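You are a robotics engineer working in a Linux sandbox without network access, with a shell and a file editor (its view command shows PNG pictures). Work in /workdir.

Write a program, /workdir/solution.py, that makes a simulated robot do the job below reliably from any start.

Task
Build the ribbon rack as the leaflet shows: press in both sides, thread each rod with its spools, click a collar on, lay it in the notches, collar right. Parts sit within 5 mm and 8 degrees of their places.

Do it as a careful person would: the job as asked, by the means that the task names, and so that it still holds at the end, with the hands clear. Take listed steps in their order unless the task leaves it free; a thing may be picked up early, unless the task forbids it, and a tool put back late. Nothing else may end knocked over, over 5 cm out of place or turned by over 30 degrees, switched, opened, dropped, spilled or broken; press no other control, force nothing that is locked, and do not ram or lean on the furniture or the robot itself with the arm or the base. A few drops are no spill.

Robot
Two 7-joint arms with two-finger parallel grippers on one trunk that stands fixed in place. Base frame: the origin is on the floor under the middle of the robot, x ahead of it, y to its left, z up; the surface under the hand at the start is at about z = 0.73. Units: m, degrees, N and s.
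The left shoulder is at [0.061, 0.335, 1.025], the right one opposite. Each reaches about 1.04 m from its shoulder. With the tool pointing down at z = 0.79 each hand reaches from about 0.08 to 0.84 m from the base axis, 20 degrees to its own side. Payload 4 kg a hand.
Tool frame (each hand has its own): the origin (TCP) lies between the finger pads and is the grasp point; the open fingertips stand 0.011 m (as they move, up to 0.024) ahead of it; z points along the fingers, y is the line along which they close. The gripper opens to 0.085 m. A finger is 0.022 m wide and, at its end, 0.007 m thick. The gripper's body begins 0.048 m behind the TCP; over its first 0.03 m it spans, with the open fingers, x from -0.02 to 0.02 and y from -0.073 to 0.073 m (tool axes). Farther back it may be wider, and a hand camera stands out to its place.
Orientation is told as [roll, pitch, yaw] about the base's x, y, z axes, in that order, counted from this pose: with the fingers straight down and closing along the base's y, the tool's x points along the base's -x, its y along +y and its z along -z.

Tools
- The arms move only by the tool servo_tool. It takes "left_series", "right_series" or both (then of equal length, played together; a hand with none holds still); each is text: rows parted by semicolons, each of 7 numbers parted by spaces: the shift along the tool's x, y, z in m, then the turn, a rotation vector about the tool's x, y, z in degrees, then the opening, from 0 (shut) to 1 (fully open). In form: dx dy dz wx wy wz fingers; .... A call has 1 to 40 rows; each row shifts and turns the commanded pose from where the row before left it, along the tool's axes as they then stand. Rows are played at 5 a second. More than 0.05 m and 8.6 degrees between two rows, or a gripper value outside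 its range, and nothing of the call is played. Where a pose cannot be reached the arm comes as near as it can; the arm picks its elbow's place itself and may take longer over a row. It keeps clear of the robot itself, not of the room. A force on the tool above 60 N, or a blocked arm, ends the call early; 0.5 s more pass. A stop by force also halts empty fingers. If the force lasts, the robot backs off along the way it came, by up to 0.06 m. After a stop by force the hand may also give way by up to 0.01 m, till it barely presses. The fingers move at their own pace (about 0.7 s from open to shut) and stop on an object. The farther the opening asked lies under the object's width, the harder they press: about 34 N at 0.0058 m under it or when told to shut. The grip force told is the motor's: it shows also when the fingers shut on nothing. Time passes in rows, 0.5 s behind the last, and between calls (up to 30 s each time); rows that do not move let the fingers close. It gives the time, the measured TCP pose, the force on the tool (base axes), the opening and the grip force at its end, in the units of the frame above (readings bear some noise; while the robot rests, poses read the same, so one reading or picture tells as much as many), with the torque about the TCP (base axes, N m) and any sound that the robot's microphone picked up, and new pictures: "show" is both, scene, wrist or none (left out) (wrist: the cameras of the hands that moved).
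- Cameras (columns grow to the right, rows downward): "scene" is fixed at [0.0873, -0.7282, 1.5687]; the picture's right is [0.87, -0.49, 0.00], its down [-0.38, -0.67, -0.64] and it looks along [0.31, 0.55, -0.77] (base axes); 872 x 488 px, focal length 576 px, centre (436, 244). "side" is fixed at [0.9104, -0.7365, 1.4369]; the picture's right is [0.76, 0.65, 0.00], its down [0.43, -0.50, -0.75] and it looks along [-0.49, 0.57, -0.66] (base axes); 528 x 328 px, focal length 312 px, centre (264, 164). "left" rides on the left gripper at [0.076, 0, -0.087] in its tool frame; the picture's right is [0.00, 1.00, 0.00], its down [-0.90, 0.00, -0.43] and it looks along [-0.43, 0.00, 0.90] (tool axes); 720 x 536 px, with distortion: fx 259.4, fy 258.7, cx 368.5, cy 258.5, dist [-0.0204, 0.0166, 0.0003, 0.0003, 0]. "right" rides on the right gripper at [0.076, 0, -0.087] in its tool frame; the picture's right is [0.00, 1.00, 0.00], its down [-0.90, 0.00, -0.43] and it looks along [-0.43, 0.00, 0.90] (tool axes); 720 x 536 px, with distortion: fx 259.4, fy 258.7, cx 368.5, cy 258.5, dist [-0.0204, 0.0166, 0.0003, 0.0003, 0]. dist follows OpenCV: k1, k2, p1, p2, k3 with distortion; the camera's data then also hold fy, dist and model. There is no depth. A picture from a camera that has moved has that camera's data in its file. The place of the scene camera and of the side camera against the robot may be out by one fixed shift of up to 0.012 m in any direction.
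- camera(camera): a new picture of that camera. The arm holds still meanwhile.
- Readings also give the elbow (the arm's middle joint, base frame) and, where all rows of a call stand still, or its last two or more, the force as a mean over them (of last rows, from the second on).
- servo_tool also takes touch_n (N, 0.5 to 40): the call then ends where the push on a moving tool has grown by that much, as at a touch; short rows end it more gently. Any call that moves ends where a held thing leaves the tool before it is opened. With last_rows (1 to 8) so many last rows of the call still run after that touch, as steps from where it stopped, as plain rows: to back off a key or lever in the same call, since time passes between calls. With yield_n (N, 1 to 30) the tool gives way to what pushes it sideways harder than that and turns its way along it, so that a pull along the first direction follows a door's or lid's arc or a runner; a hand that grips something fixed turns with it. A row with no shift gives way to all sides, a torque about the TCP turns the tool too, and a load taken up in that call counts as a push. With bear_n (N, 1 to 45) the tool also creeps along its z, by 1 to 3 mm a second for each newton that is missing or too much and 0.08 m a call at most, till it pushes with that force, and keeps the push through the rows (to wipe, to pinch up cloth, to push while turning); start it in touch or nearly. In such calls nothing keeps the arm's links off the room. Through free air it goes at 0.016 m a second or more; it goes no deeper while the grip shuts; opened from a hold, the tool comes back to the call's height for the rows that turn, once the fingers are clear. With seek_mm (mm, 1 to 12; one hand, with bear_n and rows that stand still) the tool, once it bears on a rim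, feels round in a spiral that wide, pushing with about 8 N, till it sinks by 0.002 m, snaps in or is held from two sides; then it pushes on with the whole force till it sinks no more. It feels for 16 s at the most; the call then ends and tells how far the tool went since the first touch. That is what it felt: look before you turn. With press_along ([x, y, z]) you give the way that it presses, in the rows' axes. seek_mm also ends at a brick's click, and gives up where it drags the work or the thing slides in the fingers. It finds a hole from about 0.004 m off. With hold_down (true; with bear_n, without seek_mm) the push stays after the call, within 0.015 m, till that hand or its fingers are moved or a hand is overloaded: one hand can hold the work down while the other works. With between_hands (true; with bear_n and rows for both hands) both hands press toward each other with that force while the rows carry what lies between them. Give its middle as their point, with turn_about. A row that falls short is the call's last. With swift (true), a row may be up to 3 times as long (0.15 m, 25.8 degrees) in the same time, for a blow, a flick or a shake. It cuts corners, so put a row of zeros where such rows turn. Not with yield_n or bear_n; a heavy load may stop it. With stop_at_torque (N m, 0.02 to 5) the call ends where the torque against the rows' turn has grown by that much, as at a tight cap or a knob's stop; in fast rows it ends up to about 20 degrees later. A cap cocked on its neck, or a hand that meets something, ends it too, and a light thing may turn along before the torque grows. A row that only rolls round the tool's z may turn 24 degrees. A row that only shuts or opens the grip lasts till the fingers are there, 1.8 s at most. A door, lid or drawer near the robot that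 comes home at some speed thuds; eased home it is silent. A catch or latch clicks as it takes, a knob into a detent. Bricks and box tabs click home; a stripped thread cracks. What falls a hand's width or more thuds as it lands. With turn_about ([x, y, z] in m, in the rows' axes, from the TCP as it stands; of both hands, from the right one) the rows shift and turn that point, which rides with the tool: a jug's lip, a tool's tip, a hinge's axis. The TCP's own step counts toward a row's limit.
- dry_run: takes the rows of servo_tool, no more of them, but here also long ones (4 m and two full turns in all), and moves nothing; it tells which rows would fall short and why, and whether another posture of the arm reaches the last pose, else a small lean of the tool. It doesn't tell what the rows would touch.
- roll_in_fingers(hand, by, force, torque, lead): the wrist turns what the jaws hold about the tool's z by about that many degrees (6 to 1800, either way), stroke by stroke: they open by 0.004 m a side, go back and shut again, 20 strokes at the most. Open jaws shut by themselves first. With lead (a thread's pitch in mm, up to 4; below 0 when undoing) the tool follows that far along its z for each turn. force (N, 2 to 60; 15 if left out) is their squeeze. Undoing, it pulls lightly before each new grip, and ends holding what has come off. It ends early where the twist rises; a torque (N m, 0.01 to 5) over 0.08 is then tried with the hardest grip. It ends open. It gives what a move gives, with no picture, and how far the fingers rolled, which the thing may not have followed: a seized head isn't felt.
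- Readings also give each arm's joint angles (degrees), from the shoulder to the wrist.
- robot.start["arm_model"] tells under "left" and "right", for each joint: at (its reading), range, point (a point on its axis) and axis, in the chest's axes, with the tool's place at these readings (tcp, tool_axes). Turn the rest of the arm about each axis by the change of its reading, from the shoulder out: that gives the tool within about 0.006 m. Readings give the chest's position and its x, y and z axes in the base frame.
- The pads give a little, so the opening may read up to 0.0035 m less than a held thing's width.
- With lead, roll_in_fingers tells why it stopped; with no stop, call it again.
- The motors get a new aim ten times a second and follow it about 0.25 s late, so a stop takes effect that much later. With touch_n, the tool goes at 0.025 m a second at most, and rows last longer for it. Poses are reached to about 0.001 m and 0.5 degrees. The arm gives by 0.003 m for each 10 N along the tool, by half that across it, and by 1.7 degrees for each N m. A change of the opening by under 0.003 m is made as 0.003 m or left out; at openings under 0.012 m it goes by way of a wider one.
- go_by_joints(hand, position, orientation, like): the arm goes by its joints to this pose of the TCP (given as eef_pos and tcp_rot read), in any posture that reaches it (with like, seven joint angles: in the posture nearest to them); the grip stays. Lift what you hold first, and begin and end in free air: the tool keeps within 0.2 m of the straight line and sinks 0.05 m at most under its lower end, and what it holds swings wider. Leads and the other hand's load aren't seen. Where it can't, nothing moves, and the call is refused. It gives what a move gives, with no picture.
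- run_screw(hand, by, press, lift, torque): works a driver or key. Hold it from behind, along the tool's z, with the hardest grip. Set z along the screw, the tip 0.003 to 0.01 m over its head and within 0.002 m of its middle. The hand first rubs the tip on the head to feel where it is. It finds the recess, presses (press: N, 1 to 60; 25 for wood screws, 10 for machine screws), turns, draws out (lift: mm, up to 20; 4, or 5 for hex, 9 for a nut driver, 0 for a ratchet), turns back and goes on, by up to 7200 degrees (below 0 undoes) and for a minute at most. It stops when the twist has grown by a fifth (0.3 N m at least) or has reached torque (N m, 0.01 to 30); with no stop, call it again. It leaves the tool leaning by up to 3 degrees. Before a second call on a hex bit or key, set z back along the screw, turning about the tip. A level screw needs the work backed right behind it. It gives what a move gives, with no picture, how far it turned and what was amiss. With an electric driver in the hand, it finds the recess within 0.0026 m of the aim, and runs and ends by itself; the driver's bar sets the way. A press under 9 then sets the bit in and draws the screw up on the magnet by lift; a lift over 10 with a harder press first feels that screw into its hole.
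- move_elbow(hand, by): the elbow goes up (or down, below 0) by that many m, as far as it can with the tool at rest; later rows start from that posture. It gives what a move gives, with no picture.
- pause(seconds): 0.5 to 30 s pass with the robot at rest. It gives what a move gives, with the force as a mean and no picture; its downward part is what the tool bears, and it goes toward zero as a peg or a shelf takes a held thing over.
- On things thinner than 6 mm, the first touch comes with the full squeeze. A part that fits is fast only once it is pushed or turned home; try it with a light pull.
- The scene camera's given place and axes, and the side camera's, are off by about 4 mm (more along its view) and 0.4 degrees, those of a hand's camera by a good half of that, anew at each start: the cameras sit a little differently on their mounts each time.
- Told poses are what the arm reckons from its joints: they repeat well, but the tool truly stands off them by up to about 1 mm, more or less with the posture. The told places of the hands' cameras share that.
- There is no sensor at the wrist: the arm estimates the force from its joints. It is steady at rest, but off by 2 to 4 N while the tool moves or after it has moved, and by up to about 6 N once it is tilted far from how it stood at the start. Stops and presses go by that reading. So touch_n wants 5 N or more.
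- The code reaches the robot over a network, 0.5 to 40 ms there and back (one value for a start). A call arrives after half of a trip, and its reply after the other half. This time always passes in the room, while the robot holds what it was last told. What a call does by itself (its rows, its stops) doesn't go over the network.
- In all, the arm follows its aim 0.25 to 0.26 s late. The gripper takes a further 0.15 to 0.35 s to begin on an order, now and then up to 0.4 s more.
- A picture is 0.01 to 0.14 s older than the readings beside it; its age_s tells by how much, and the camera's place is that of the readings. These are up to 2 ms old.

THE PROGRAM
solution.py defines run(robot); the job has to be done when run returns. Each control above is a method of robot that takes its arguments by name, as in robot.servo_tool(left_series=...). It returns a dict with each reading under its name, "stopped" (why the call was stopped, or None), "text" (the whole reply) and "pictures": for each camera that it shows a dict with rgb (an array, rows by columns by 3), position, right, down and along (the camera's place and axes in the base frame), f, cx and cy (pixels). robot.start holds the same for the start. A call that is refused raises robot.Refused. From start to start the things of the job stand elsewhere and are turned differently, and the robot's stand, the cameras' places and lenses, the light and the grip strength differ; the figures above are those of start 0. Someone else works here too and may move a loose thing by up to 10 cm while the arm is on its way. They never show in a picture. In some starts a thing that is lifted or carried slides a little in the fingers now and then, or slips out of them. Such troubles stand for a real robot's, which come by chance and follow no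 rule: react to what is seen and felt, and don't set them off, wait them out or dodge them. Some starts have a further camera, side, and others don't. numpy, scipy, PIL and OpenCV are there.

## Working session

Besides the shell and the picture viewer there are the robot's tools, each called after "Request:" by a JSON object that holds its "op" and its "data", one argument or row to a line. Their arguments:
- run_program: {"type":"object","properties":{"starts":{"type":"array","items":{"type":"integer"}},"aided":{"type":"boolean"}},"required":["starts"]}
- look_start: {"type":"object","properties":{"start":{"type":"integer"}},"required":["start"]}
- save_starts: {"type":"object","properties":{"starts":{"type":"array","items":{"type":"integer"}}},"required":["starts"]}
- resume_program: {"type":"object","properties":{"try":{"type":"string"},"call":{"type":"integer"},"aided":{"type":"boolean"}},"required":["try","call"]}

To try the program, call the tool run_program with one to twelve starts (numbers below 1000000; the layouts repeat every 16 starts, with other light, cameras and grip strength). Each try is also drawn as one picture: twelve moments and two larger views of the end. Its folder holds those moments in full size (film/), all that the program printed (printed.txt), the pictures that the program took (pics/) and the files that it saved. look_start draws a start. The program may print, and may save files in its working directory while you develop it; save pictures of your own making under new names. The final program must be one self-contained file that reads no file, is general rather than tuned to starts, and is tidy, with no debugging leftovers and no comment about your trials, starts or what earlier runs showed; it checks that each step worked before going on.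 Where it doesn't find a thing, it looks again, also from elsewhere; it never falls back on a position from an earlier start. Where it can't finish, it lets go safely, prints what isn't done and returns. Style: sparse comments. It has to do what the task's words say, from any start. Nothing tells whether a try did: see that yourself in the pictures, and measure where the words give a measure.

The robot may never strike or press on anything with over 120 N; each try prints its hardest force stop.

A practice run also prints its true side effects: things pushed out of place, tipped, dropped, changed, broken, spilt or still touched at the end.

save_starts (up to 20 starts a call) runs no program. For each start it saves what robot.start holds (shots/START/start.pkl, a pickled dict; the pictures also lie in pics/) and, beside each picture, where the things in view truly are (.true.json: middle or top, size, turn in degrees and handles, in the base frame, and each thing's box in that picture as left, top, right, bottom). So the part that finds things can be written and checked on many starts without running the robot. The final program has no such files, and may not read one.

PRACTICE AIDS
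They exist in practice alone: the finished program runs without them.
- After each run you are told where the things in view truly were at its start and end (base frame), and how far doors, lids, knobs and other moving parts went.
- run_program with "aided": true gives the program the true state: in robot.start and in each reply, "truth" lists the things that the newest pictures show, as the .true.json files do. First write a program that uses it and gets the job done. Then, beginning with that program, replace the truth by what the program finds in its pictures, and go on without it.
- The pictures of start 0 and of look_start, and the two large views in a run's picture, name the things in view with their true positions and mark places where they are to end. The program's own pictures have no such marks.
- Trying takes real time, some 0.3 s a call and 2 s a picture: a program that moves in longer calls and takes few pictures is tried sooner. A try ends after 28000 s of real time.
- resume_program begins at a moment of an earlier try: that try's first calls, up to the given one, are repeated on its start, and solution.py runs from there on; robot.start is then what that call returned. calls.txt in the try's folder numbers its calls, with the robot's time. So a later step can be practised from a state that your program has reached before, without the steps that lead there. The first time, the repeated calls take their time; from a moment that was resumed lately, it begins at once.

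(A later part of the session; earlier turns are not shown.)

```bash
cd /workdir && cat src/20_parts.py src/30_vision.py
```

```text
# ---------------------------------------------------------------- the kit's parts

def joined(pieces):
    return tuple(np.vstack(column) for column in zip(*pieces))


def loop(corners, spacing):
    corners = mm(*corners)
    return [line(a, b, spacing * MM) for a, b in zip(corners, np.roll(corners, -1, axis=0))]


def rectangle(x, y, z, spacing):
    return loop([(x[0], y[0], z), (x[1], y[0], z), (x[1], y[1], z), (x[0], y[1], z)], spacing)


def prism(profile, half):
    """The edges of a board with this profile in x and z, without those it stands on."""
    faces = [edge for y in (-half, half) for edge in loop([(x, y, z) for x, z in profile], 7)[:-1]]
    return faces + [line(mm(x, -half, z), mm(x, half, z), 3.3 * MM) for x, z in profile[1:-1]]


def hoop(radius, height, density=1):
    return circle(radius * MM, height * MM, int(density * (10 + 1.2 * radius)))


def flanks(eye, radius, low, high):
    """The two lines that bound a cylinder round z as seen from the eye."""
    share = radius * MM / max(norm(eye[:2]), 1e-6)
    if share > 0.7:
        return []
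    toward = unit(eye * [1, 1, 0])
    feet = [radius * MM * (share * toward + side * np.sqrt(1 - share ** 2) * np.cross(UP, toward)) for side in (-1, 1)]
    return [line(foot + low * MM * UP, foot + high * MM * UP, 3.5 * MM) for foot in feet]


def end_arc(eye, radius, height, outward):
    """The half of a rounded end's rim that stands against the background."""
    points, tangents = hoop(radius, height)
    keep = points[:, :2] @ eye[:2] * outward * (eye[2] - height * MM) < 0
    return points[keep], tangents[keep]


class Part:
    """Its pose is None while its place is not known; `sure` is the share of its outline that a picture must show.
    Probes are (point in mm, colour, weight): that colour shows there or, with a weight below 0, does not."""
    CENTRE = mm(0, 0, 0)
    sure = 0.45
    shape = []
    marks = []

    def __init__(self, pose=None):
        self.pose = pose

    def __str__(self):
        return type(self).__name__.lower()

    @property
    def solids(self):
        return [solid.at(self.pose) for solid in self.shape] if self.pose else []

    @property
    def beads(self):
        """Balls that fill it, in its own frame."""
        beads = np.vstack([solid.beads() for solid in self.shape])
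        return beads[beads[:, 3] > 0]

    @property
    def centre(self):
        return self.pose @ self.CENTRE

    def edges(self, eye):
        return self.marks

    def own_outline(self, eye):
        points, tangents = joined(self.edges(eye))
        seen = np.ones(len(points), bool)
        for solid in self.shape:
            seen &= ~solid.hides(eye, points, -0.25 * MM)
        return points[seen], tangents[seen]

    def outline(self, eye):
        """Points on the edges that the eye sees of this part, and the edges' directions."""
        points, tangents = self.own_outline(self.pose.local(eye))
        return self.pose @ points, tangents @ self.pose.R.T


class Side(Part):
    """Origin under its middle, level with the ends of the tabs; the high end is toward +x."""
    HIGH_STEP = 61.5
    STEPS = [(-62, -92, -31, 65), (0, -31, 31, 81), (62, 31, 92, 97)]
    shape = [box((-92, 92), (-5, 5), (10, 47))] + [box(x, (-5, 5), (0, 10)) for x in ((-75, -47), (25, 74.5))] + [
        box(x, (-5, 5), (46, z)) for notch, start, end, top in STEPS
        for x, z in (((start, notch - 6), top), ((notch + 6, end), top), ((start, end), top - 18))]
    profile = [(-92, 10)] + [corner for notch, start, end, top in STEPS for corner in (
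        (start, top), (notch - 8.4, top), (notch - 5.4, top - 5), (notch - 5.4, top - 18), (notch + 5.4, top - 18),
        (notch + 5.4, top - 5), (notch + 8.4, top), (end, top))] + [(92, 10)]
    marks = prism(profile, 5)
    CENTRE = mm(0, 0, 48.5)
    probes = [((notch + x, 0, z), "wood", weight) for notch, _, _, top in STEPS for x in (-23, 0, 23)
              for z, weight in ((16, 1), (38, 1), (top - 6 - 18 * (x == 0), 1), (top + 10, -1), (-10, -1))]
    probes += [((x, 0, z), "wood", -1) for x, z in ((-102, 20), (-102, 55), (102, 20), (102, 55), (102, 90))]

    @property
    def upright(self):
        return angle(self.pose.axis, UP) < 15

    @property
    def rests(self):
        """On its tabs or, if it has fallen over, on the face that is down."""
        if not self.pose or self.upright:
            return [(HERE, range(-9, 10, 3))]
        face = np.sign(self.pose.R[2, 1])
        return [(Pose(mm(0, 48.5 * face, 5), about(AHEAD, 90 * face)), range(0, 360, 30))]


class Base(Part):
    """Origin in the middle of its top; the red lip is toward -x. Sides pressed into it count as part of it."""
    HEIGHT = 18
    SEATS = {"left": Pose(mm(3.75, 61.5, -10)), "right": Pose(mm(3.75, -61.5, -10))}
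    BOARD = [box((-104, 104), (-80, 80), (-HEIGHT, 0)), box((-102, -92), (-50, 50), (0, 5))]
    marks = rectangle((-104, 104), (-80, 80), 0, 9) + [
        edge for x in ((-71.5, -43), (28.5, 79)) for y in (-61.5, 61.5) for edge in rectangle(x, (y - 5.45, y + 5.45), 0, 4)]
    rests = [(Pose(mm(0, 0, HEIGHT)), range(-24, 25, 3))]

    def __init__(self, pose=None):
        super().__init__(pose)
        self.filled = []

    @property
    def shape(self):
        return self.BOARD + [solid.at(self.SEATS[place]) for place in self.filled for solid in Side.shape]

    def edges(self, eye):
        return self.marks + [(self.SEATS[place] @ points, tangents) for place in self.filled for points, tangents in Side.marks]

    def seat(self, place):
        return self.pose @ self.SEATS[place]

    def notches(self, row):
        """Where a rod lies, collar to the right; row 0 is at the back."""
        x, _, _, top = Side.STEPS[2 - row]
        return self.pose @ Pose(self.SEATS["left"].p * [1, 0, 1] + mm(x, Rod.LENGTH / 2 - 0.5, top - 13.5), about(AHEAD, 90))


class Block(Part):
    """Holds a rod upright. Origin in the middle of its top."""
    HEIGHT, DEPTH = 22, 18
    shape = [box((-14, 14), (-14, 14), (-HEIGHT, 0))]
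    marks = rectangle((-14, 14), (-14, 14), 0, 4) + [hoop(5, 0)]

    @property
    def seat(self):
        return self.pose @ Pose(mm(0, 0, -self.DEPTH))


class Rails(Block):
    """Two strips that hold a side upright."""
    HEIGHT = DEPTH = 9
    shape = [box((-69, 69), (-13, 13), (-HEIGHT, 0))]
    marks = [edge for y in (-9.4, 9.4) for edge in rectangle((-69, 69), (y - 3.7, y + 3.7), 0, 6)]


class Leaflet(Part):
    """Origin in the middle of its lower edge, x to the right, y up the page; the marks are its view from above."""
    ROWS, CELLS = (97, 66, 35), (108.7, 120.4, 132.1, 143.8)
    shape = [box((-216, 216), (0, 312), (-120, 0))]
    marks = rectangle((85, 166), (9, 125), 0, 4) + sum((rectangle((103, 149.5), (y - 12, y + 12), 0, 4) for y in ROWS), [])


class Ring(Part):
    """A spool or a collar: origin in the middle, z along the bore."""
    RADIUS = HUB = BORE = HEIGHT = 0

    @property
    def rests(self):
        """Flat, propped on an edge, and on its rim."""
        middle = mm(0, 0, self.HEIGHT / 2)
        return [(Pose(middle), [0]), (Pose(middle, about(LEFT, 20)), range(0, 360, 30)),
                (Pose(mm(0, 0, self.RADIUS), about(LEFT, 90)), range(0, 180, 10))]

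    def girth(self):
        """Points round the body, and the normals there."""
        spokes = circle(1, 0, 24)[0]
        return spokes * self.RADIUS * MM, spokes

    def skin(self):
        """Points where its colour shows, and the normals there."""
        points = circle((self.RADIUS + self.HUB) / 2 * MM, 0, 16)[0]
        return joined([(points + self.HEIGHT / 2 * MM * face, np.tile(face, (16, 1))) for face in (UP, -UP)] + [self.girth()])

    def bore_rim(self, eye, height):
        """The stretch of the bore's rim at one end that the eye sees against the opening at the other."""
        points, tangents = hoop(self.BORE, height, 1.5)
        beyond = points - (eye - points) * 2 * height * MM / (eye[2] - height * MM + 1e-9)
        keep = norm(beyond[:, :2]) < (self.BORE + 0.05) * MM
        return points[keep], tangents[keep]


class Spool(Ring):
    RADIUS, HUB, BORE, HEIGHT = 25, 10.5, 6.15, 22
    shape = [drum(RADIUS, -11, 11)]

    def __init__(self, colour):
        super().__init__()
        self.colour = colour

    def __str__(self):
        return f"{self.colour} spool"

    def edges(self, eye):
        near = np.copysign(self.HEIGHT / 2, eye[2])
        return [hoop(radius, near) for radius in (self.RADIUS, self.HUB, self.BORE)] + [hoop(self.RADIUS, -near)]

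    def own_outline(self, eye):
        return joined([super().own_outline(eye), self.bore_rim(eye, -np.copysign(self.HEIGHT / 2, eye[2]))])


class Collar(Ring):
    RADIUS, HUB, BORE, HEIGHT = 15, 4.6, 4.6, 12
    shape = [drum(RADIUS, -6, 6)]
    colour = "black"

    def own_outline(self, eye):
        """Black on black does not show: only its silhouette, and the bore where the eye sees through it."""
        near, pieces = np.copysign(self.HEIGHT / 2, eye[2]), flanks(eye, self.RADIUS, -6, 6)
        for height in (near, -near):
            points, tangents = hoop(self.RADIUS, height, 2)
            keep = (np.sum(unit(eye - points) * unit(points * [1, 1, 0]), 1) > 0) == (height != near)
            pieces += [(points[keep], tangents[keep]), self.bore_rim(eye, height)]
        return joined(pieces)


class Rod(Part):
    """Origin at the end of the stub, z toward the tip."""
    LENGTH, FLANGE = 145, 26
    CENTRE = mm(0, 0, LENGTH / 2)
    SECTIONS = [(4.5, 0, 18), (17, 18, FLANGE), (5.5, FLANGE, 115), (4.5, 115, LENGTH)]

    def __init__(self, pose=None):
        super().__init__(pose)
        self.row, self.rings, self.fastened = None, [], False

    @property
    def sure(self):
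        return 0.42 if self.rings else 0.52

    @classmethod
    def radius_at(cls, height):
        return next(radius for radius, _, high in cls.SECTIONS if height < high + 2)

    def level(self, index):
        """Where along the rod the ring with this index begins."""
        return self.FLANGE + sum(ring.HEIGHT for ring in self.rings[:index])

    def ring_pose(self, index, ring):
        return self.pose @ Pose(mm(0, 0, self.level(index) + ring.HEIGHT / 2))

    @property
    def rests(self):
        if self.fastened:
            return [(Pose(mm(-self.LENGTH / 2, 0, Spool.RADIUS), about(LEFT, 90)), range(0, 360, 6)), (HERE, [0])]
        return [(Pose(mm(-self.LENGTH / 2, 0, 19), about(LEFT, 95.8)), range(0, 360, 30))]

    @property
    def sections(self):
        return self.SECTIONS + [(ring.RADIUS, self.level(i), self.level(i + 1)) for i, ring in enumerate(self.rings)]

    @property
    def shape(self):
        return [drum(*section) for section in self.sections]

    @property
    def probes(self):
        """With x toward the eye: the spools' colours, or wood with none beside it."""
        if self.rings:
            return [(about(UP, around) @ vec(ring.RADIUS, 0, self.level(i) + along), ring.colour, 1)
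                    for i, ring in enumerate(self.rings[:4]) for around in (-60, 0, 60) for along in (5, 17)]
        marks = [(0, z, 1) for z in range(3, 145, 10)] + [(-13, 22, 1.5), (13, 22, 1.5), (0, 152, -2), (0, -7, -0.5)]
        marks += [(y, z, -0.8) for z in range(50, 145, 22) for y in (-9, 9)]
        return [((0, y, z), "wood", weight) for y, z, weight in marks]

    @property
    def tip(self):
        return self.pose @ mm(0, 0, self.LENGTH)

    def edges(self, eye):
        rims = [hoop(radius, z) for radius, low, high in self.sections if radius > 6 for z in (low, high)]
        ends = [end_arc(eye, 3.9, 0, -1), end_arc(eye, 3.7, self.LENGTH, 1)]
        return rims + ends + sum((flanks(eye, *section) for section in self.sections), [])


class Pads(Part):
    """The edges of the fully open finger pads, in the tool frame."""
    marks = [line(mm(*a) * [1, side, 1], mm(*b) * [1, side, 1], 1.5 * MM) for side in (-1, 1) for a, b in (
        ((-10.5, 42.6, -25), (-10.5, 42.6, 5)), ((-6, 42.6, 10.2), (7, 42.6, 10.2)),
        ((11.5, 43.7, -26), (11.5, 43.7, 4)), ((11.5, 49.3, -26), (11.5, 49.3, 5)),
        ((11.5, 44, -27.6), (11.5, 49, -27.6)), ((11.5, 42.5, 7.1), (11.5, 48, 7.1)))]


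# ---------------------------------------------------------------- pictures

def sample(image, uv):
    flat = uv.reshape(-1, 2).astype(np.float32)
    padded = np.resize(flat, (-(-len(flat) // 256), 256, 2))
    values = cv2.remap(image, padded, None, cv2.INTER_LINEAR, borderMode=cv2.BORDER_REPLICATE)
    return values.reshape(-1, *image.shape[2:])[:len(flat)].reshape(uv.shape[:-1] + image.shape[2:])


def grain(image):
    """For each pixel the doubled direction of the edge there: of length 1 on a clear edge, 0 on a plain face."""
    gx, gy = (cv2.Sobel(image, cv2.CV_32F, 1 - i, i, scale=1 / 8) for i in (0, 1))
    xx, yy, xy = (np.sum(a * b, -1) for a, b in ((gx, gx), (gy, gy), (gx, gy)))
    return np.stack([xx - yy, 2 * xy], -1) / (xx + yy + 40)[..., None]


def doubled(normals):
    return np.stack([normals[..., 0] ** 2 - normals[..., 1] ** 2, 2 * normals[..., 0] * normals[..., 1]], -1)


class Shot:
    """A picture from a hand's camera. Its own mount takes up the error of the arm's reckoning in that posture."""
    MOUNT_SPREAD = 0.7, 0.2

    def __init__(self, picture, arm):
        self.arm, self.gap = arm, round(arm.gap / MM)
        self.told, self.mount = camera_pose(picture), HERE
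        self.tool = self.told @ arm.lens.inv
        self.focal = vec(picture["f"], picture.get("fy", picture["f"]))
        self.middle = vec(picture["cx"], picture["cy"])
        self.dist = np.array(picture.get("dist", np.zeros(5)), float)
        rgb = picture["rgb"].astype(np.float32)
        self.size = vec(rgb.shape[1], rgb.shape[0])
        self.balanced = None
        self.image = cv2.GaussianBlur(rgb, (0, 0), 0.7) * np.float32(150 / max(np.median(rgb[:len(rgb) // 2]), 40))
        self.vivid = self.image + 2.5 * (self.image - self.image.mean(2, keepdims=True))

    @property
    def pose(self):
        return self.told @ self.arm.mount @ self.mount

    def grain(self):
        return grain(self.vivid)

    def hand(self):
        return [solid.at(self.tool) for solid in hand_solids(self.gap)[:15]]

    def unhidden(self):
        """1 for the pixels that look past the hand."""
        width, height = self.size.astype(int)
        uv = np.mgrid[3:height:6, 3:width:6][::-1].transpose(1, 2, 0)
        rays = np.c_[((uv - self.middle) / self.focal).reshape(-1, 2), np.ones(uv.size // 2)]
        hidden = np.any([solid.hides(self.pose.p, self.pose @ rays, 3 * MM) for solid in self.hand], axis=0)
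        mask = cv2.resize(np.float32(~hidden).reshape(uv.shape[:2]), (width, height))
        mask[[0, 1, -2, -1]] = mask[:, [0, 1, -2, -1]] = 0
        return mask

    def beside(self, solids):
        """1 for the pixels that look past the hand and these solids."""
< truncated lines 364-376 >
... x * y]
        return np.stack(bent, -1) * self.focal + self.middle

    def colours(self, points):
        """The colours at far points, and which of them the hand does not hide."""
        uv = self.project(points)
        return sample(self.image, uv), sample(self.unhidden, uv) > 0.9

    def sees(self, points, solids):
        uv = self.project(points)
        seen = np.all((uv > 4) & (uv < self.size - 5), axis=1)
        if seen.any():
            eye, middle = self.pose.p, points[seen].mean(0)
            spread, way = norm(points[seen] - middle).max(), unit(middle - eye)
            for solid in self.hand + solids:
                if norm(np.cross(solid.pose.p - eye, way)) < spread + norm(solid.half) + 3 * MM:
                    seen &= ~solid.hides(eye, points, (1.5 if solid in self.hand else -0.3) * MM)
        return seen

    def trace(self, part, solids):
        """The part's visible outline: points, their pixels, and the outline's normals in the picture."""
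        points, tangents = part.outline(self.pose.p)
        seen = isinstance(part, Pads) | self.sees(points, solids)
        points, tangents = points[seen], tangents[seen]
        uv = self.project(points)
        return points, uv, unit(self.project(points + 1e-4 * tangents) - uv)[:, ::-1] * [1, -1]

    def agreement(self, uv, normals):
        return np.sum(sample(self.grain, uv) * doubled(normals), -1)

    def best_slide(self, uv, normals, limit):
        span = np.arange(-round(limit), round(limit) + 1)
        slides = np.array(list(itertools.product(span, span)), float)
        every = 1 + len(uv) // 120
        profile = np.abs(np.sum((sample(self.vivid, uv[::every] + slides[:, None] + normals[::every])
                                 - sample(self.vivid, uv[::every] + slides[:, None] - normals[::every])) ** 2, -1)) ** 0.25
        score = (self.agreement(uv[::every] + slides[:, None], normals[::every]) * np.minimum(profile, 8)).mean(1)
        return slides[np.argmax(score * (1 - 0.15 * (norm(slides) / max(limit, 1)) ** 2))]

    def nearest_edges(self, uv, normals, reach):
        """Along each normal: the offset of the best edge within reach, and a weight for it."""
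        offsets = np.arange(-reach - 1, reach + 1.01, 0.5)
        across = uv[:, None] + offsets[:, None] * normals[:, None]
        profile = sum(sample(self.vivid, across + k * normals[:, None, ::-1] * [1, -1]) for k in (-1, 0, 1)) / 3
        slope, offsets = norm(profile[:, 2:] - profile[:, :-2]), offsets[1:-1]
        peaks = (slope[:, 1:-1] >= slope[:, :-2]) & (slope[:, 1:-1] > slope[:, 2:])
        aligned = np.maximum(self.agreement(across[:, 2:-2], normals[:, None]), 0)
        score = peaks * aligned * np.sqrt(slope[:, 1:-1]) * np.exp(-(offsets[1:-1] / reach) ** 2)
        rows, best = np.arange(len(uv)), score.argmax(1)
        a, b, c = (slope[rows, best + k] for k in range(3))
        fine = np.clip(0.25 * (a - c) / np.minimum(a - 2 * b + c, -1e-6), -0.25, 0.25)
        return offsets[best + 1] + fine, (score.max(1) > 0) * aligned[rows, best] ** 2


class Guess:
    """What is known of a part's pose beforehand: its spread in mm and degrees, along these axes."""

    def __init__(self, part, shift, spin, axes=np.eye(3), pivot=None, shots=None):
        self.part, self.pose, self.shots = part, part.pose, shots
        self.pivot = part.pose.local(part.centre if pivot is None else pivot)
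        spreads = (np.ones(3) * shift * MM, np.radians(np.ones(3) * spin))
        self.weights = np.zeros((6, 6))
        for i, spread in zip((0, 3), spreads):
            self.weights[i:i + 3, i:i + 3] = axes @ np.diag(spread ** -2.0) @ axes.T

    def strayed(self):
        now, then = self.part.pose, self.pose
        return np.r_[now @ self.pivot - then @ self.pivot, turn_of(now.R @ then.R.T)]

    def nudge(self, twist):
        pivot, spin = self.part.pose @ self.pivot, turn(twist[3:])
        self.part.pose = Pose(pivot + twist[:3] + spin @ (self.part.pose.p - pivot), spin @ self.part.pose.R)


def adjust(guesses, shots, scenery, slide=0.0, reaches=(3, 2, 1.5), calibrate=()):
    """Moves the parts, and the mounts of the arms and shots to calibrate, till the outlines lie on the pictures' edges.
    Returns for each part the share of its visible outline that does, and how many points of it are visible."""
    size = 6 * (len(guesses) + len(calibrate))
    for round_, reach in enumerate(reaches):
        matches, tally = [], np.zeros((len(guesses), 2))
        for i, guess in enumerate(guesses):
            others = [solid for part in scenery if part is not guess.part for solid in part.solids]
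            for shot in guess.shots or shots:
                points, uv, normals = shot.trace(guess.part, others)
                if len(points) < 8:
                    continue
                if slide and round_ == 0:
                    uv = uv + shot.best_slide(uv, normals, min(30, slide * shot.focal[0] / norm(points[0] - shot.pose.p)))
                offsets, weights = shot.nearest_edges(uv, normals, reach)
                tally[i] += np.sum(np.sqrt(weights) * (np.abs(offsets) < 1.2)), len(points)
                matches.append((i, shot, guess.part.pose.local(points), uv + offsets[:, None] * normals, normals, weights))
        for step in range(4):
            H, b = np.zeros((size, size)), np.zeros(size)
            for i, shot, local, found, normals, weights in matches:
                points = guesses[i].part.pose @ local
                uv = shot.project(points + 1e-5 * np.eye(4, 3)[:, None])
                miss = np.sum((found - uv[3]) * normals, 1)
                pull = np.sum((uv[:3] - uv[3]) * normals, 2).T / 1e-5
                J = np.zeros((len(points), size))
                J[:, 6 * i:6 * i + 6] = np.c_[pull, np.cross(points - guesses[i].part.pose @ guesses[i].pivot, pull)]
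                for j, camera in enumerate(calibrate, len(guesses)):
                    if camera in (shot, shot.arm):
                        eye = shot.pose
                        J[:, 6 * j:6 * j + 6] = -np.c_[pull @ eye.R, np.cross(points - eye.p, pull) @ eye.R]
                scale = reach / 3 if step or round_ else 30
                weights = weights / (1 + (miss / scale) ** 2)
                H, b = H + J.T @ (J * weights[:, None]), b + J.T @ (weights * miss)
            for i, guess in enumerate(guesses):
                H[6 * i:6 * i + 6, 6 * i:6 * i + 6] += guess.weights
                b[6 * i:6 * i + 6] -= guess.weights @ guess.strayed()
            for j, camera in enumerate(calibrate, len(guesses)):
                firmness = np.repeat(camera.MOUNT_SPREAD * vec(MM, np.pi / 180), 3) ** -2
                H[6 * j:6 * j + 6, 6 * j:6 * j + 6] += np.diag(firmness)
                b[6 * j:6 * j + 6] -= firmness * HERE.twist_to(camera.mount)
            twists = np.linalg.solve(H, b).reshape(-1, 6)
            for guess, twist in zip(guesses, twists):
                guess.nudge(twist)
            for camera, twist in zip(calibrate, twists[len(guesses):]):
                camera.mount = camera.mount @ HERE.nudged(twist)
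    return tally[:, 0] / np.maximum(tally[:, 1], 1), tally[:, 1]


def calibrate_on_pads(arm, shots):
    """Finds where the camera sits on the hand from its view of the open fingers."""
    fits = []
    for shot in shots:
        pads = Pads(shot.tool)
        support = adjust([Guess(pads, 5, 0.001)], [shot], [], 7 * MM, (6, 4, 3, 2))[0][0]
        fits.append((support, (shot.tool.p - pads.pose.p) @ shot.pose.R))
    best = max(support for support, _ in fits)
    arm.mount = arm.mount @ Pose(np.median([shift for support, shift in fits if support > 0.85 * best], axis=0))


def best_shift(part, shots, scenery, shifts):
    """Of these shifts, the one that lays the part's outline best on the pictures' edges, and how well."""
    solids = [solid for other in scenery if other is not part for solid in other.solids]
    total, count = np.zeros(len(shifts)), 20
    for shot in shots:
        points, _, normals = shot.trace(part, solids)
        if len(points):
            total += shot.agreement(shot.project(points + shifts[:, None]), normals).sum(1)
            count += len(points)
    return total.max() / count, shifts[total.argmax()]


class Chart:
    """The edges that several pictures show on level planes over a stretch of the table."""
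    CELL = 1.5 * MM

    def __init__(self, shots, low, high):
        self.shots, self.levels = shots, {}
        self.points = grid(*(np.arange(a, b, self.CELL) for a, b in zip(low[:2], high)), [0])[:, :, 0]

    def level(self, height):
        if height not in self.levels:
            total, count = 0, 0.5
            for shot in self.shots:
                colours, seen = shot.colours(self.points + height * MM * UP)
                total, count = total + grain(colours) * seen[..., None], count + seen[..., None]
            self.levels[height] = np.float32(total / count)
        return self.levels[height]

    def match(self, points, tangents):
        cells, heights = np.round(points[:, :2] / self.CELL).astype(int), np.round(points[:, 2] / MM / 2) * 2
        middle, total = np.abs(cells).max(), 0
        for height in set(heights):
            here, kernel = heights == height, np.zeros((2 * middle + 1, 2 * middle + 1, 2), np.float32)
            np.add.at(kernel, tuple((cells[here] + middle).T), -doubled(tangents[here, 1::-1]) / len(cells))
            for i in (0, 1):
                total = total + cv2.filter2D(self.level(height)[..., i], -1, kernel[..., i], borderType=cv2.BORDER_CONSTANT)
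        return total

    def candidates(self, part, floor, attitude, count):
        """The best places, as (score, pose), for the part resting on the floor in one of its attitudes."""
        rest, yaws = part.rests[attitude]
        part = copy.copy(part)
        part.pose = rest.shifted(floor * UP)
        points, tangents = part.outline(10 * UP)
        top = np.abs(tangents[:, 2]) < 0.4
        for solid in part.solids:
            top &= ~solid.hides(10 * UP, points + MM * UP, 0.3 * MM)
        spins = [about(UP, yaw) for yaw in yaws]
        scores = np.array([self.match(points[top] @ spin.T, tangents[top] @ spin.T) for spin in spins])
        best, found = scores.max(0), []
        for _ in range(count):
            cell = np.unravel_index(best.argmax(), best.shape)
            found.append((best[cell], Pose(self.points[cell], spins[scores[:, cell[0], cell[1]].argmax()]) @ part.pose))
            best[norm(self.points - self.points[cell]) < 22 * MM] = -1
        return found


class Silhouette:
    """Rates poses of a part by the colours that its probes fall on in several pictures."""

    def __init__(self, part, shots, likeness, masks):
        points, colours, weights = zip(*part.probes)
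        names = sorted(set(colours))
        self.part, self.shots, self.masks, self.random = part, shots, masks, np.random.default_rng(0)
        self.points, self.weights = mm(*points) - part.CENTRE, np.array(weights)
        self.layers = [names.index(colour) for colour in colours]
        self.maps = [np.dstack([cv2.GaussianBlur(likeness(shot, name), (0, 0), 1.5) for name in names] + [mask])
                     for shot, mask in zip(shots, masks)]

    def rate(self, centres, axes):
        total, count = 0, 10
        for shot, image in zip(self.shots, self.maps):
            if isinstance(self.part, Rod):
                sideways = unit(np.cross(axes[..., 2], shot.pose.p - centres))
                axes = np.stack([np.cross(sideways, axes[..., 2]), sideways, axes[..., 2]], -1)
            values = sample(image, shot.project(centres[:, None] + self.points @ axes.transpose(0, 2, 1)))
            likeness, seen = values[:, np.arange(len(self.points)), self.layers], values[..., -1]
            if isinstance(self.part, Side):
                seen = seen * np.sum(axes[..., 1] * unit(shot.pose.p - centres), -1)[:, None] ** 2
            total = total + ((likeness - (self.weights < 0)) * seen) @ self.weights
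            count = count + seen @ np.abs(self.weights)
        return total / count

    def scatter(self, cloud):
        """The best of many random poses about the cloud's points, no two of them alike."""
        if not len(cloud):
            return []
        centres = self.random.choice(cloud, 12000) + self.random.normal(size=(12000, 3)) * 8 * MM
        axes = Rotation.from_quat(self.random.normal(size=(12000, 4))).as_matrix()
        scores, poses = self.rate(centres, axes), []
        for _ in range(16):
            best = scores.argmax()
            poses.append(Pose(centres[best], axes[best]) @ Pose(-self.part.CENTRE))
            scores -= (norm(centres - centres[best]) < 0.03) & (angle(axes[..., 2], axes[best, :, 2]) < 30)
        return poses

    def climb(self, pose):
        """The best score and pose that random steps from this pose lead to."""
        centre, R = pose @ self.part.CENTRE, pose.R
        for spread in mm(12, 9, 6, 4, 3, 2, 1.5, 1):
            steps = spread * self.random.normal(size=(3, 150, 3)) * self.random.random((3, 150, 1)) * (np.arange(150) > 0)[:, None]
            centres = centre + steps[0] + 3 * steps[1, :, :1] * R[:, 2] * isinstance(self.part, Rod)
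            axes = Rotation.from_rotvec(steps[2] / 0.08).as_matrix() @ R
            scores = self.rate(centres, axes)
            centre, R = centres[scores.argmax()], axes[scores.argmax()]
        return scores.max(), Pose(centre, R) @ Pose(-self.part.CENTRE)

    def fits(self, poses):
        """The good poses to be found from these, the best first."""
        return [pose for score, pose in sorted(map(self.climb, poses), key=lambda fit: -fit[0]) if score > 0.6]


def stretches(cloud, count):
    """The middles and directions of straight stretches, as long as a rod, that the cloud fills best."""
    random, found = np.random.default_rng(0), []
    while len(found) < count and len(cloud) > 15:
        some = cloud[random.permutation(len(cloud))[:1500]]
        first, second = np.nonzero(np.abs(norm(some[:150, None] - some) - 0.07) < 0.04)
        pairs = random.permutation(len(first))[:600]
        if not len(pairs):
            break
        middles, axes = (some[first[pairs]] + some[second[pairs]]) / 2, unit(some[first[pairs]] - some[second[pairs]])
        along = np.einsum("ijk,ik->ij", some - middles[:, None], axes)
        aside = np.sqrt(np.abs(norm(some - middles[:, None]) ** 2 - along ** 2)) + (np.abs(along) > 0.08)
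        near, beside = aside < 4 * MM, np.abs(aside - 16 * MM) < 4 * MM
        filled = lambda a, keep: len(set(np.round(a[keep] / (6 * MM))))
        best = np.argmax([filled(a, keep) - 0.7 * filled(a, shun) for a, keep, shun in zip(along, near, beside)])
        middle, axis = middles[best] + axes[best] * np.median(along[best, near[best]]), axes[best]
        found.append((middle, axis))
        cloud = cloud[(norm(np.cross(cloud - middle, axis)) > 9 * MM) | (norm(cloud - middle) > 0.08)]
    return found
```

```bash
cd /workdir && cat src/40_scene.py; sed -n 60,82p src/30_vision.py
```

```text
# ---------------------------------------------------------------- what lies where

HUES = {"blue": (0.37, 0.54, 1), "gold": (1, 0.88, 0.45), "green": (0.55, 1, 0.87), "pink": (1, 0.71, 0.92),
        "red": (1, 0.38, 0.45), "white": (0.83, 0.89, 1)}
MAT = mm(-210, -500, 0), mm(260, 500, 170)
TABLE = box((-200, 900), (-1200, 1200), (-60, 0))
BRINKS = [box(x, y, (-100, 0)) for x, y in (((-400, -185), (-900, 900)), ((-400, 400), (455, 900)), ((-400, 400), (-900, -455)))]
CLUTTER = [box((-200, 300), (485, 900), (0, 50)), box((320, 900), (-300, 900), (0, 260))]


def name_colour(rgb):
    """From a colour given relative to the mat's."""
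    name = min(HUES, key=lambda hue: norm(rgb / rgb.max() - HUES[hue]))
    if name == "white" and rgb.max() < 1:
        return "black" if rgb.max() < 0.75 else None
    return name if norm(rgb / rgb.max() - HUES[name]) < 0.22 else None


def is_at(rod, pose):
    return bool(rod.pose) and norm(rod.pose.p - pose.p) < 5 * MM and angle(rod.pose.axis, pose.axis) < 5


class Scene:
    def __init__(self):
        self.kit = self.leaflet = None
        self.base, self.blocks, self.rails = Base(), [], []
        self.sides, self.rods = [Side() for _ in range(2)], [Rod() for _ in range(3)]
        self.rings = [Collar() for _ in range(3)]
        self.rows = []

    @property
    def holders(self):
        return self.blocks + self.rails

    @property
    def movable(self):
        return [self.base] + self.sides + self.rods + self.rings

    @property
    def parts(self):
        return self.holders + [part for part in self.movable if part.pose]

    @property
    def missing(self):
        return [part for part in self.movable if not part.pose]

    def solids(self, *but):
        return [solid for part in self.parts if part not in but for solid in part.solids]

    def obstacles(self, *but):
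        return self.solids(*but) + self.leaflet.solids + [solid.at(self.kit) for solid in CLUTTER]

    def block_of(self, rod):
        return next((block for block in self.blocks if is_at(rod, block.seat)), None)

    def free_holders(self, part):
        """The blocks or rails in which the part could stand."""
        others = self.solids(part, *self.holders)
        return [holder for holder in {Rod: self.blocks, Side: self.rails}.get(type(part), [])
                if clearance([holder.seat.advanced(0.02)], part.beads, others)[0] > 2 * MM]

    def is_laid(self, rod):
        return rod.fastened and bool(self.base.pose) and is_at(rod, self.base.notches(rod.row))

    def anchor(self, shots):
        """Finds the base, and by it the mat with its blocks and leaflet."""
        score, pose = Chart(shots, (0.25, -0.45), (0.95, 0.35)).candidates(self.base, 0.738, 0, 1)[0]
        if score < 0.42:
            raise Trouble("the base is not in sight")
        self.base.pose = pose
        adjust([Guess(self.base, 5, (0.2, 0.2, 2))], shots, [], 6 * MM)
        self.lay_out()

    def lay_out(self):
        ahead = unit(self.base.pose.R[:, 0] * [1, 1, 0])
        self.kit = Pose(self.base.pose.p - Base.HEIGHT * MM * UP, swing(AHEAD, ahead))
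        self.blocks = [Block(self.kit @ Pose(mm(x, 135, Block.HEIGHT))) for x in (-106, -6, 94)]
        self.rails = [Rails(self.kit @ Pose(mm(3.75, y, Rails.HEIGHT))) for y in (-125, -175)]
        self.leaflet = Leaflet(self.kit @ Pose(mm(155, 0, 0), about(LEFT, -60) @ about(UP, -90)))

    def guess(self, part, shots):
        """How far a part at rest may move in a fit; one picture tells little of heights and tilts."""
        rise = 2 if len(shots) > 1 else 0.5
        askew = isinstance(part, Ring) and 4 < angle(part.pose.axis, UP) % 90 < 86
        askew |= isinstance(part, Side) and angle(part.pose.axis, UP) > 2
        if askew or isinstance(part, Rod) and (len(shots) > 1 or not self.block_of(part)):
            return Guess(part, (3, 3, 2 * rise), 4 * rise)
        return Guess(part, (3, 3, rise), (0.05, 0.05, 2))

    def calibrate(self, shots, arms, slide=0.0):
        """Fits the cameras' mounts and all that is found to one another."""
        guesses = [self.guess(part, shots) for part in self.parts]
        for shot in map(copy.copy, shots):
            shot.mount = HERE
            guesses.append(Guess(Pads(shot.tool), 0.2, 2, shots=[shot]))
        adjust(guesses, shots, self.parts, slide, (4, 3, 2, 1.5), arms + shots)

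    def register(self, shot):
        """Trims the shot's mount to the known parts, if it shows enough of them."""
        support, count = adjust([Guess(part, 0.01, 0.01) for part in self.parts], [shot], self.parts, 0, (4, 3, 2), [shot])
        if support @ count < 0.5 * count.sum() + 20:
            shot.mount = HERE

    def balanced(self, shot):
        """The picture's colours relative to the mat's."""
        if shot.balanced is None:
            patches = grid(np.arange(-180, 150, 10), np.r_[-420:-200:10, 100:420:10], [0]).reshape(-1, 3)
            colours, seen = shot.colours(self.kit @ (patches * MM))
            shot.balanced = shot.image / (np.median(colours[seen], axis=0) if seen.sum() > 20 else np.float32(150))
        return shot.balanced

    def colour_at(self, pose, patch, shots):
        """The colour of a patch, given as points and normals in that frame."""
        points, normals, colours = pose @ patch[0], patch[1] @ pose.R.T, []
        for shot in shots:
            seen = shot.sees(points, self.solids()) & (angle(shot.pose.p - points, normals) < 68)
            colours += list(sample(self.balanced(shot), shot.project(points))[seen])
        return name_colour(np.median(colours, axis=0)) if len(colours) > 3 else None

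    def read_leaflet(self, shot):
        """The rows' colours, back row first and each from flange to collar."""
        page = self.leaflet.pose
        slides = grid(np.arange(-12, 13), np.arange(-12, 13), [0]).reshape(-1, 3) * MM @ page.R.T
        score, slide = best_shift(self.leaflet, [shot], [], slides)
        cell = grid([-1.5, 0, 1.5], [-5, 0, 5], [0]).reshape(-1, 3) * MM
        rows = [[self.colour_at(page.shifted(slide), (cell + mm(x, y, 0), UP), [shot]) for x in Leaflet.CELLS]
                for y in Leaflet.ROWS]
        if score < 0.3 or any(colour not in HUES for row in rows for colour in row):
            raise Trouble("the leaflet cannot be read")
        self.rows = [row + [Collar.colour] for row in rows]
        self.rings += [Spool(colour) for row in rows for colour in row]

    def fit(self, part, shots, slide=0.0):
        """Refines the part's pose if the pictures bear it out. Returns how well they do, or None if it is out of view."""
        before, guess = part.pose, self.guess(part, shots)
        support, count = (a[0] for a in adjust([guess], shots, self.parts, slide))
        if support < part.sure or count < 25:
            part.pose = before
        return support if count >= 25 else None

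    def shows_colours(self, part, shots):
        if isinstance(part, Ring):
            return self.colour_at(part.pose, part.skin(), shots) == part.colour
        return self.miscoloured(part, shots) < 2

    def miscoloured(self, part, shots):
        """How many of the spools on a rod show a colour that is not theirs."""
        spools = enumerate(part.rings[:4]) if isinstance(part, Rod) else []
        return sum(self.colour_at(part.ring_pose(i, spool), spool.girth(), shots) not in (spool.colour, None)
                   for i, spool in spools)

    def overlaps(self, part):
        solids = self.solids(part, *self.holders) + self.leaflet.solids + [TABLE.at(self.kit.advanced(-3 * MM))]
        return clearance([part.pose], part.beads, solids)[0] < -5 * MM

    def review(self, shots):
        """Forgets the places of the parts that the pictures show to be gone."""
        for shot in shots:
            self.register(shot)
        for part in self.movable:
            support = self.fit(part, shots, 4 * MM) if part.pose else None
            if isinstance(part, Rod) and part.pose and part.rings and not part.fastened:
                self.recount(part, shots)
                support = self.fit(part, shots)
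            if support is not None and support < part.sure:
                part.pose = None

    def recount(self, rod, shots):
        """Takes from the top of a rod's list the rings that are not on it."""
        while rod.rings:
            ring = rod.rings[-1]
            there = self.fit(rod, shots) or 0
            rod.rings.pop()
            if there + 0.04 > (self.fit(rod, shots) or 0) and there >= rod.sure:
                return rod.rings.append(ring)
            self.rings.append(ring)

    def search(self, shots):
        """Looks for the missing parts all over the mat."""
        corners = self.kit @ grid(*np.transpose(MAT)).reshape(-1, 3)
        chart = Chart(shots, corners.min(0), corners.max(0))
        self.search_rests(chart, (Base, Side, Spool), 0)
        self.search_sides(shots)
        self.search_bare_rods(shots)
        self.search_loaded_rods(shots)
        self.search_rests(chart, (Collar,), 0)
        for attitude in (1, 2):
            self.search_rests(chart, (Spool, Collar), attitude)

    def search_rests(self, chart, kinds, attitude):
        for kind in kinds:
            wanted = [part for part in self.missing if type(part) is kind]
            if not wanted:
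                continue
            places = chart.candidates(wanted[0], self.kit.p[2], attitude, 22 if issubclass(kind, Ring) else 4)
            for (score, pose), part in itertools.product(places, wanted):
                if score > 0.25 and not part.pose:
                    part.pose = pose
                    if not self.shows_colours(part, chart.shots) or self.overlaps(part):
                        part.pose = None
                    elif (self.fit(part, chart.shots, 3 * MM) or 0) < part.sure:
                        part.pose = None

    def likeness(self, shot, colour):
        """How much each pixel looks like bare wood, or like ribbon of that colour."""
        rgb = np.maximum(self.balanced(shot), 0.05)
        if colour == "wood":
            red, green, blue = np.log(rgb).transpose(2, 0, 1)
            warm, ruddy = red - blue, red - green
            margins = ((warm + 0.22 * np.clip(red, -0.2, 0.7) - 0.09) / 0.07, (0.12 + 0.3 * warm - ruddy) / 0.05,
                       (ruddy + 0.07) / 0.04)
        else:
            brightness = rgb.max(2)
            off = {name: norm(rgb / brightness[..., None] - hue) for name, hue in HUES.items()}
            margins = ((0.3 - off[colour]) / 0.1, off[colour] == np.min(list(off.values()), axis=0),
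                       (brightness - (1.1 if colour == "white" else 0.25)) / 0.1)
        return np.float32(np.prod(np.clip(margins, 0, 1), axis=0))

    def cloud(self, shots, colours, masks):
        """Points of space that show these colours from all sides, where the masks are 1, and belong to no known part."""
        points = self.kit @ grid(*(np.arange(a + 3 * MM, b, 4 * MM) for a, b in zip(*MAT))).reshape(-1, 3)
        hits, views = np.zeros((2, len(points)))
        for shot, mask in zip(shots, masks):
            likeness = np.max([self.likeness(shot, colour) for colour in colours], axis=0)
            uv = shot.project(points)
            hit, seen = sample(likeness, uv), sample(mask, uv)
            hits, views = hits + seen * hit, views + seen
            points, hits, views = (a[views - hits < 1.5] for a in (points, hits, views))
        points = points[(views > 2.5) & (hits > 0.78 * views)]
        for solid in self.obstacles() + [TABLE.at(self.kit)]:
            points = points[solid.distance(points) > 2 * MM]
        return points[self.leaflet.solids[0].distance(points) > 12 * MM]

    def silhouette(self, part, shots):
        """Leaves out of account the known things that have the part's colours."""
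        if isinstance(part, Rod) and part.rings:
            alike = [solid for other in self.rings + self.rods for solid in other.solids]
        else:
            alike = [solid for other in self.holders + self.sides + self.rods for solid in other.solids]
            alike += self.base.solids[len(Base.BOARD):]
        return Silhouette(part, shots, self.likeness, [shot.beside(alike) for shot in shots])

    def slim_things(self, shot):
        """1 for the pixels that show neither the hand nor a broad stretch of wood."""
        wood = self.likeness(shot, "wood") > 0.1
        broad = cv2.dilate(np.float32(cv2.blur(np.float32(wood), (71, 71)) > 0.72), np.ones((51, 51)))
        return shot.unhidden * (1 - broad * wood)

    def search_sides(self, shots):
        """Finds sides however they lie or lean."""
        for side in self.sides:
            if not side.pose:
                silhouette = self.silhouette(side, shots)
                cloud = self.cloud(shots, ["wood"], silhouette.masks)
                poses = silhouette.fits(silhouette.scatter(cloud[norm(cloud - self.kit.p) < 0.36]))[:3]
                flips = [Pose(Side.CENTRE) @ spun(axis, 180) @ Pose(-Side.CENTRE) for axis in np.eye(3)]
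                self.settle(side, silhouette.fits(poses + [pose @ flip for pose in poses for flip in flips])[:5], shots)

    def search_bare_rods(self, shots):
        wanted = [rod for rod in self.rods if not rod.pose and not rod.rings]
        if not wanted:
            return
        poses = [block.seat for block in self.blocks]
        for middle, axis in stretches(self.cloud(shots, ["wood"], map(self.slim_things, shots)), 16):
            poses += [Pose(middle, swing(UP, way * axis)) @ Pose(-Rod.CENTRE) for way in (1, -1)]
        for _ in range(len(wanted) + 1):
            poses = self.silhouette(wanted[0], shots).fits(poses)
            if any(self.settle(wanted[0], [pose], shots) for pose in poses[:10]):
                wanted.pop(0)
            if not wanted:
                return

    def search_loaded_rods(self, shots):
        for rod in self.rods:
            if rod.pose or not rod.rings:
                continue
            usual = [block.seat for block in self.blocks] + [self.base.notches(row) for row in range(3) if self.base.pose]
            if not self.settle(rod, usual, shots):
                silhouette = self.silhouette(rod, shots)
                colours = {ring.colour for ring in rod.rings} - {"white", "black"} or {"white"}
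                cloud = self.cloud(shots, colours, silhouette.masks)
                self.settle(rod, silhouette.fits(silhouette.scatter(cloud))[:5], shots)

    def settle(self, part, poses, shots):
        """Gives the part the best pose near one of these, if the pictures bear one out."""
        fits = [(part.sure, None)]
        for pose, reach in itertools.product(poses, (0, 22) if isinstance(part, Rod) else [0]):
            part.pose = pose
            adjust([Guess(part, 4, 4)], shots, self.parts, 0, (5, 3))
            slides = np.arange(-reach, reach + 1)[:, None] * MM * part.pose.axis
            part.pose = part.pose.shifted(best_shift(part, shots, self.parts, slides)[1])
            support = self.fit(part, shots) or 0
            if support >= part.sure and not self.overlaps(part) and self.shows_colours(part, shots):
                fits.append((support, part.pose))
        part.pose = max(fits, key=lambda fit: fit[0])[1]
        return part.pose
        mask[[0, 1, -2, -1]] = mask[:, [0, 1, -2, -1]] = 0
        return mask

    def beside(self, solids):
        """1 for the pixels that look past the hand and these solids."""
        mask = self.unhidden.copy()
        for solid in solids:
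            beads = solid.beads()
            cv2.fillConvexPoly(mask, cv2.convexHull(np.int32(np.round(self.project(beads[beads[:, 3] == 0, :3])))), 0)
        return mask

    def project(self, points):
        q = self.pose.local(points)
        x, y = (np.clip(q[..., i] / np.maximum(q[..., 2], 1e-4), -3, 3) for i in (0, 1))
        k1, k2, p1, p2, k3 = self.dist
        r = x * x + y * y
        gain = 1 + r * (k1 + r * (k2 + r * k3))
        bent = [x * gain + 2 * p1 * x * y + p2 * (r + 2 * x * x), y * gain + p1 * (r + 2 * y * y) + 2 * p2 * x * y]
        return np.stack(bent, -1) * self.focal + self.middle

    def colours(self, points):
        """The colours at far points, and which of them the hand does not hide."""
        uv = self.project(points)
```

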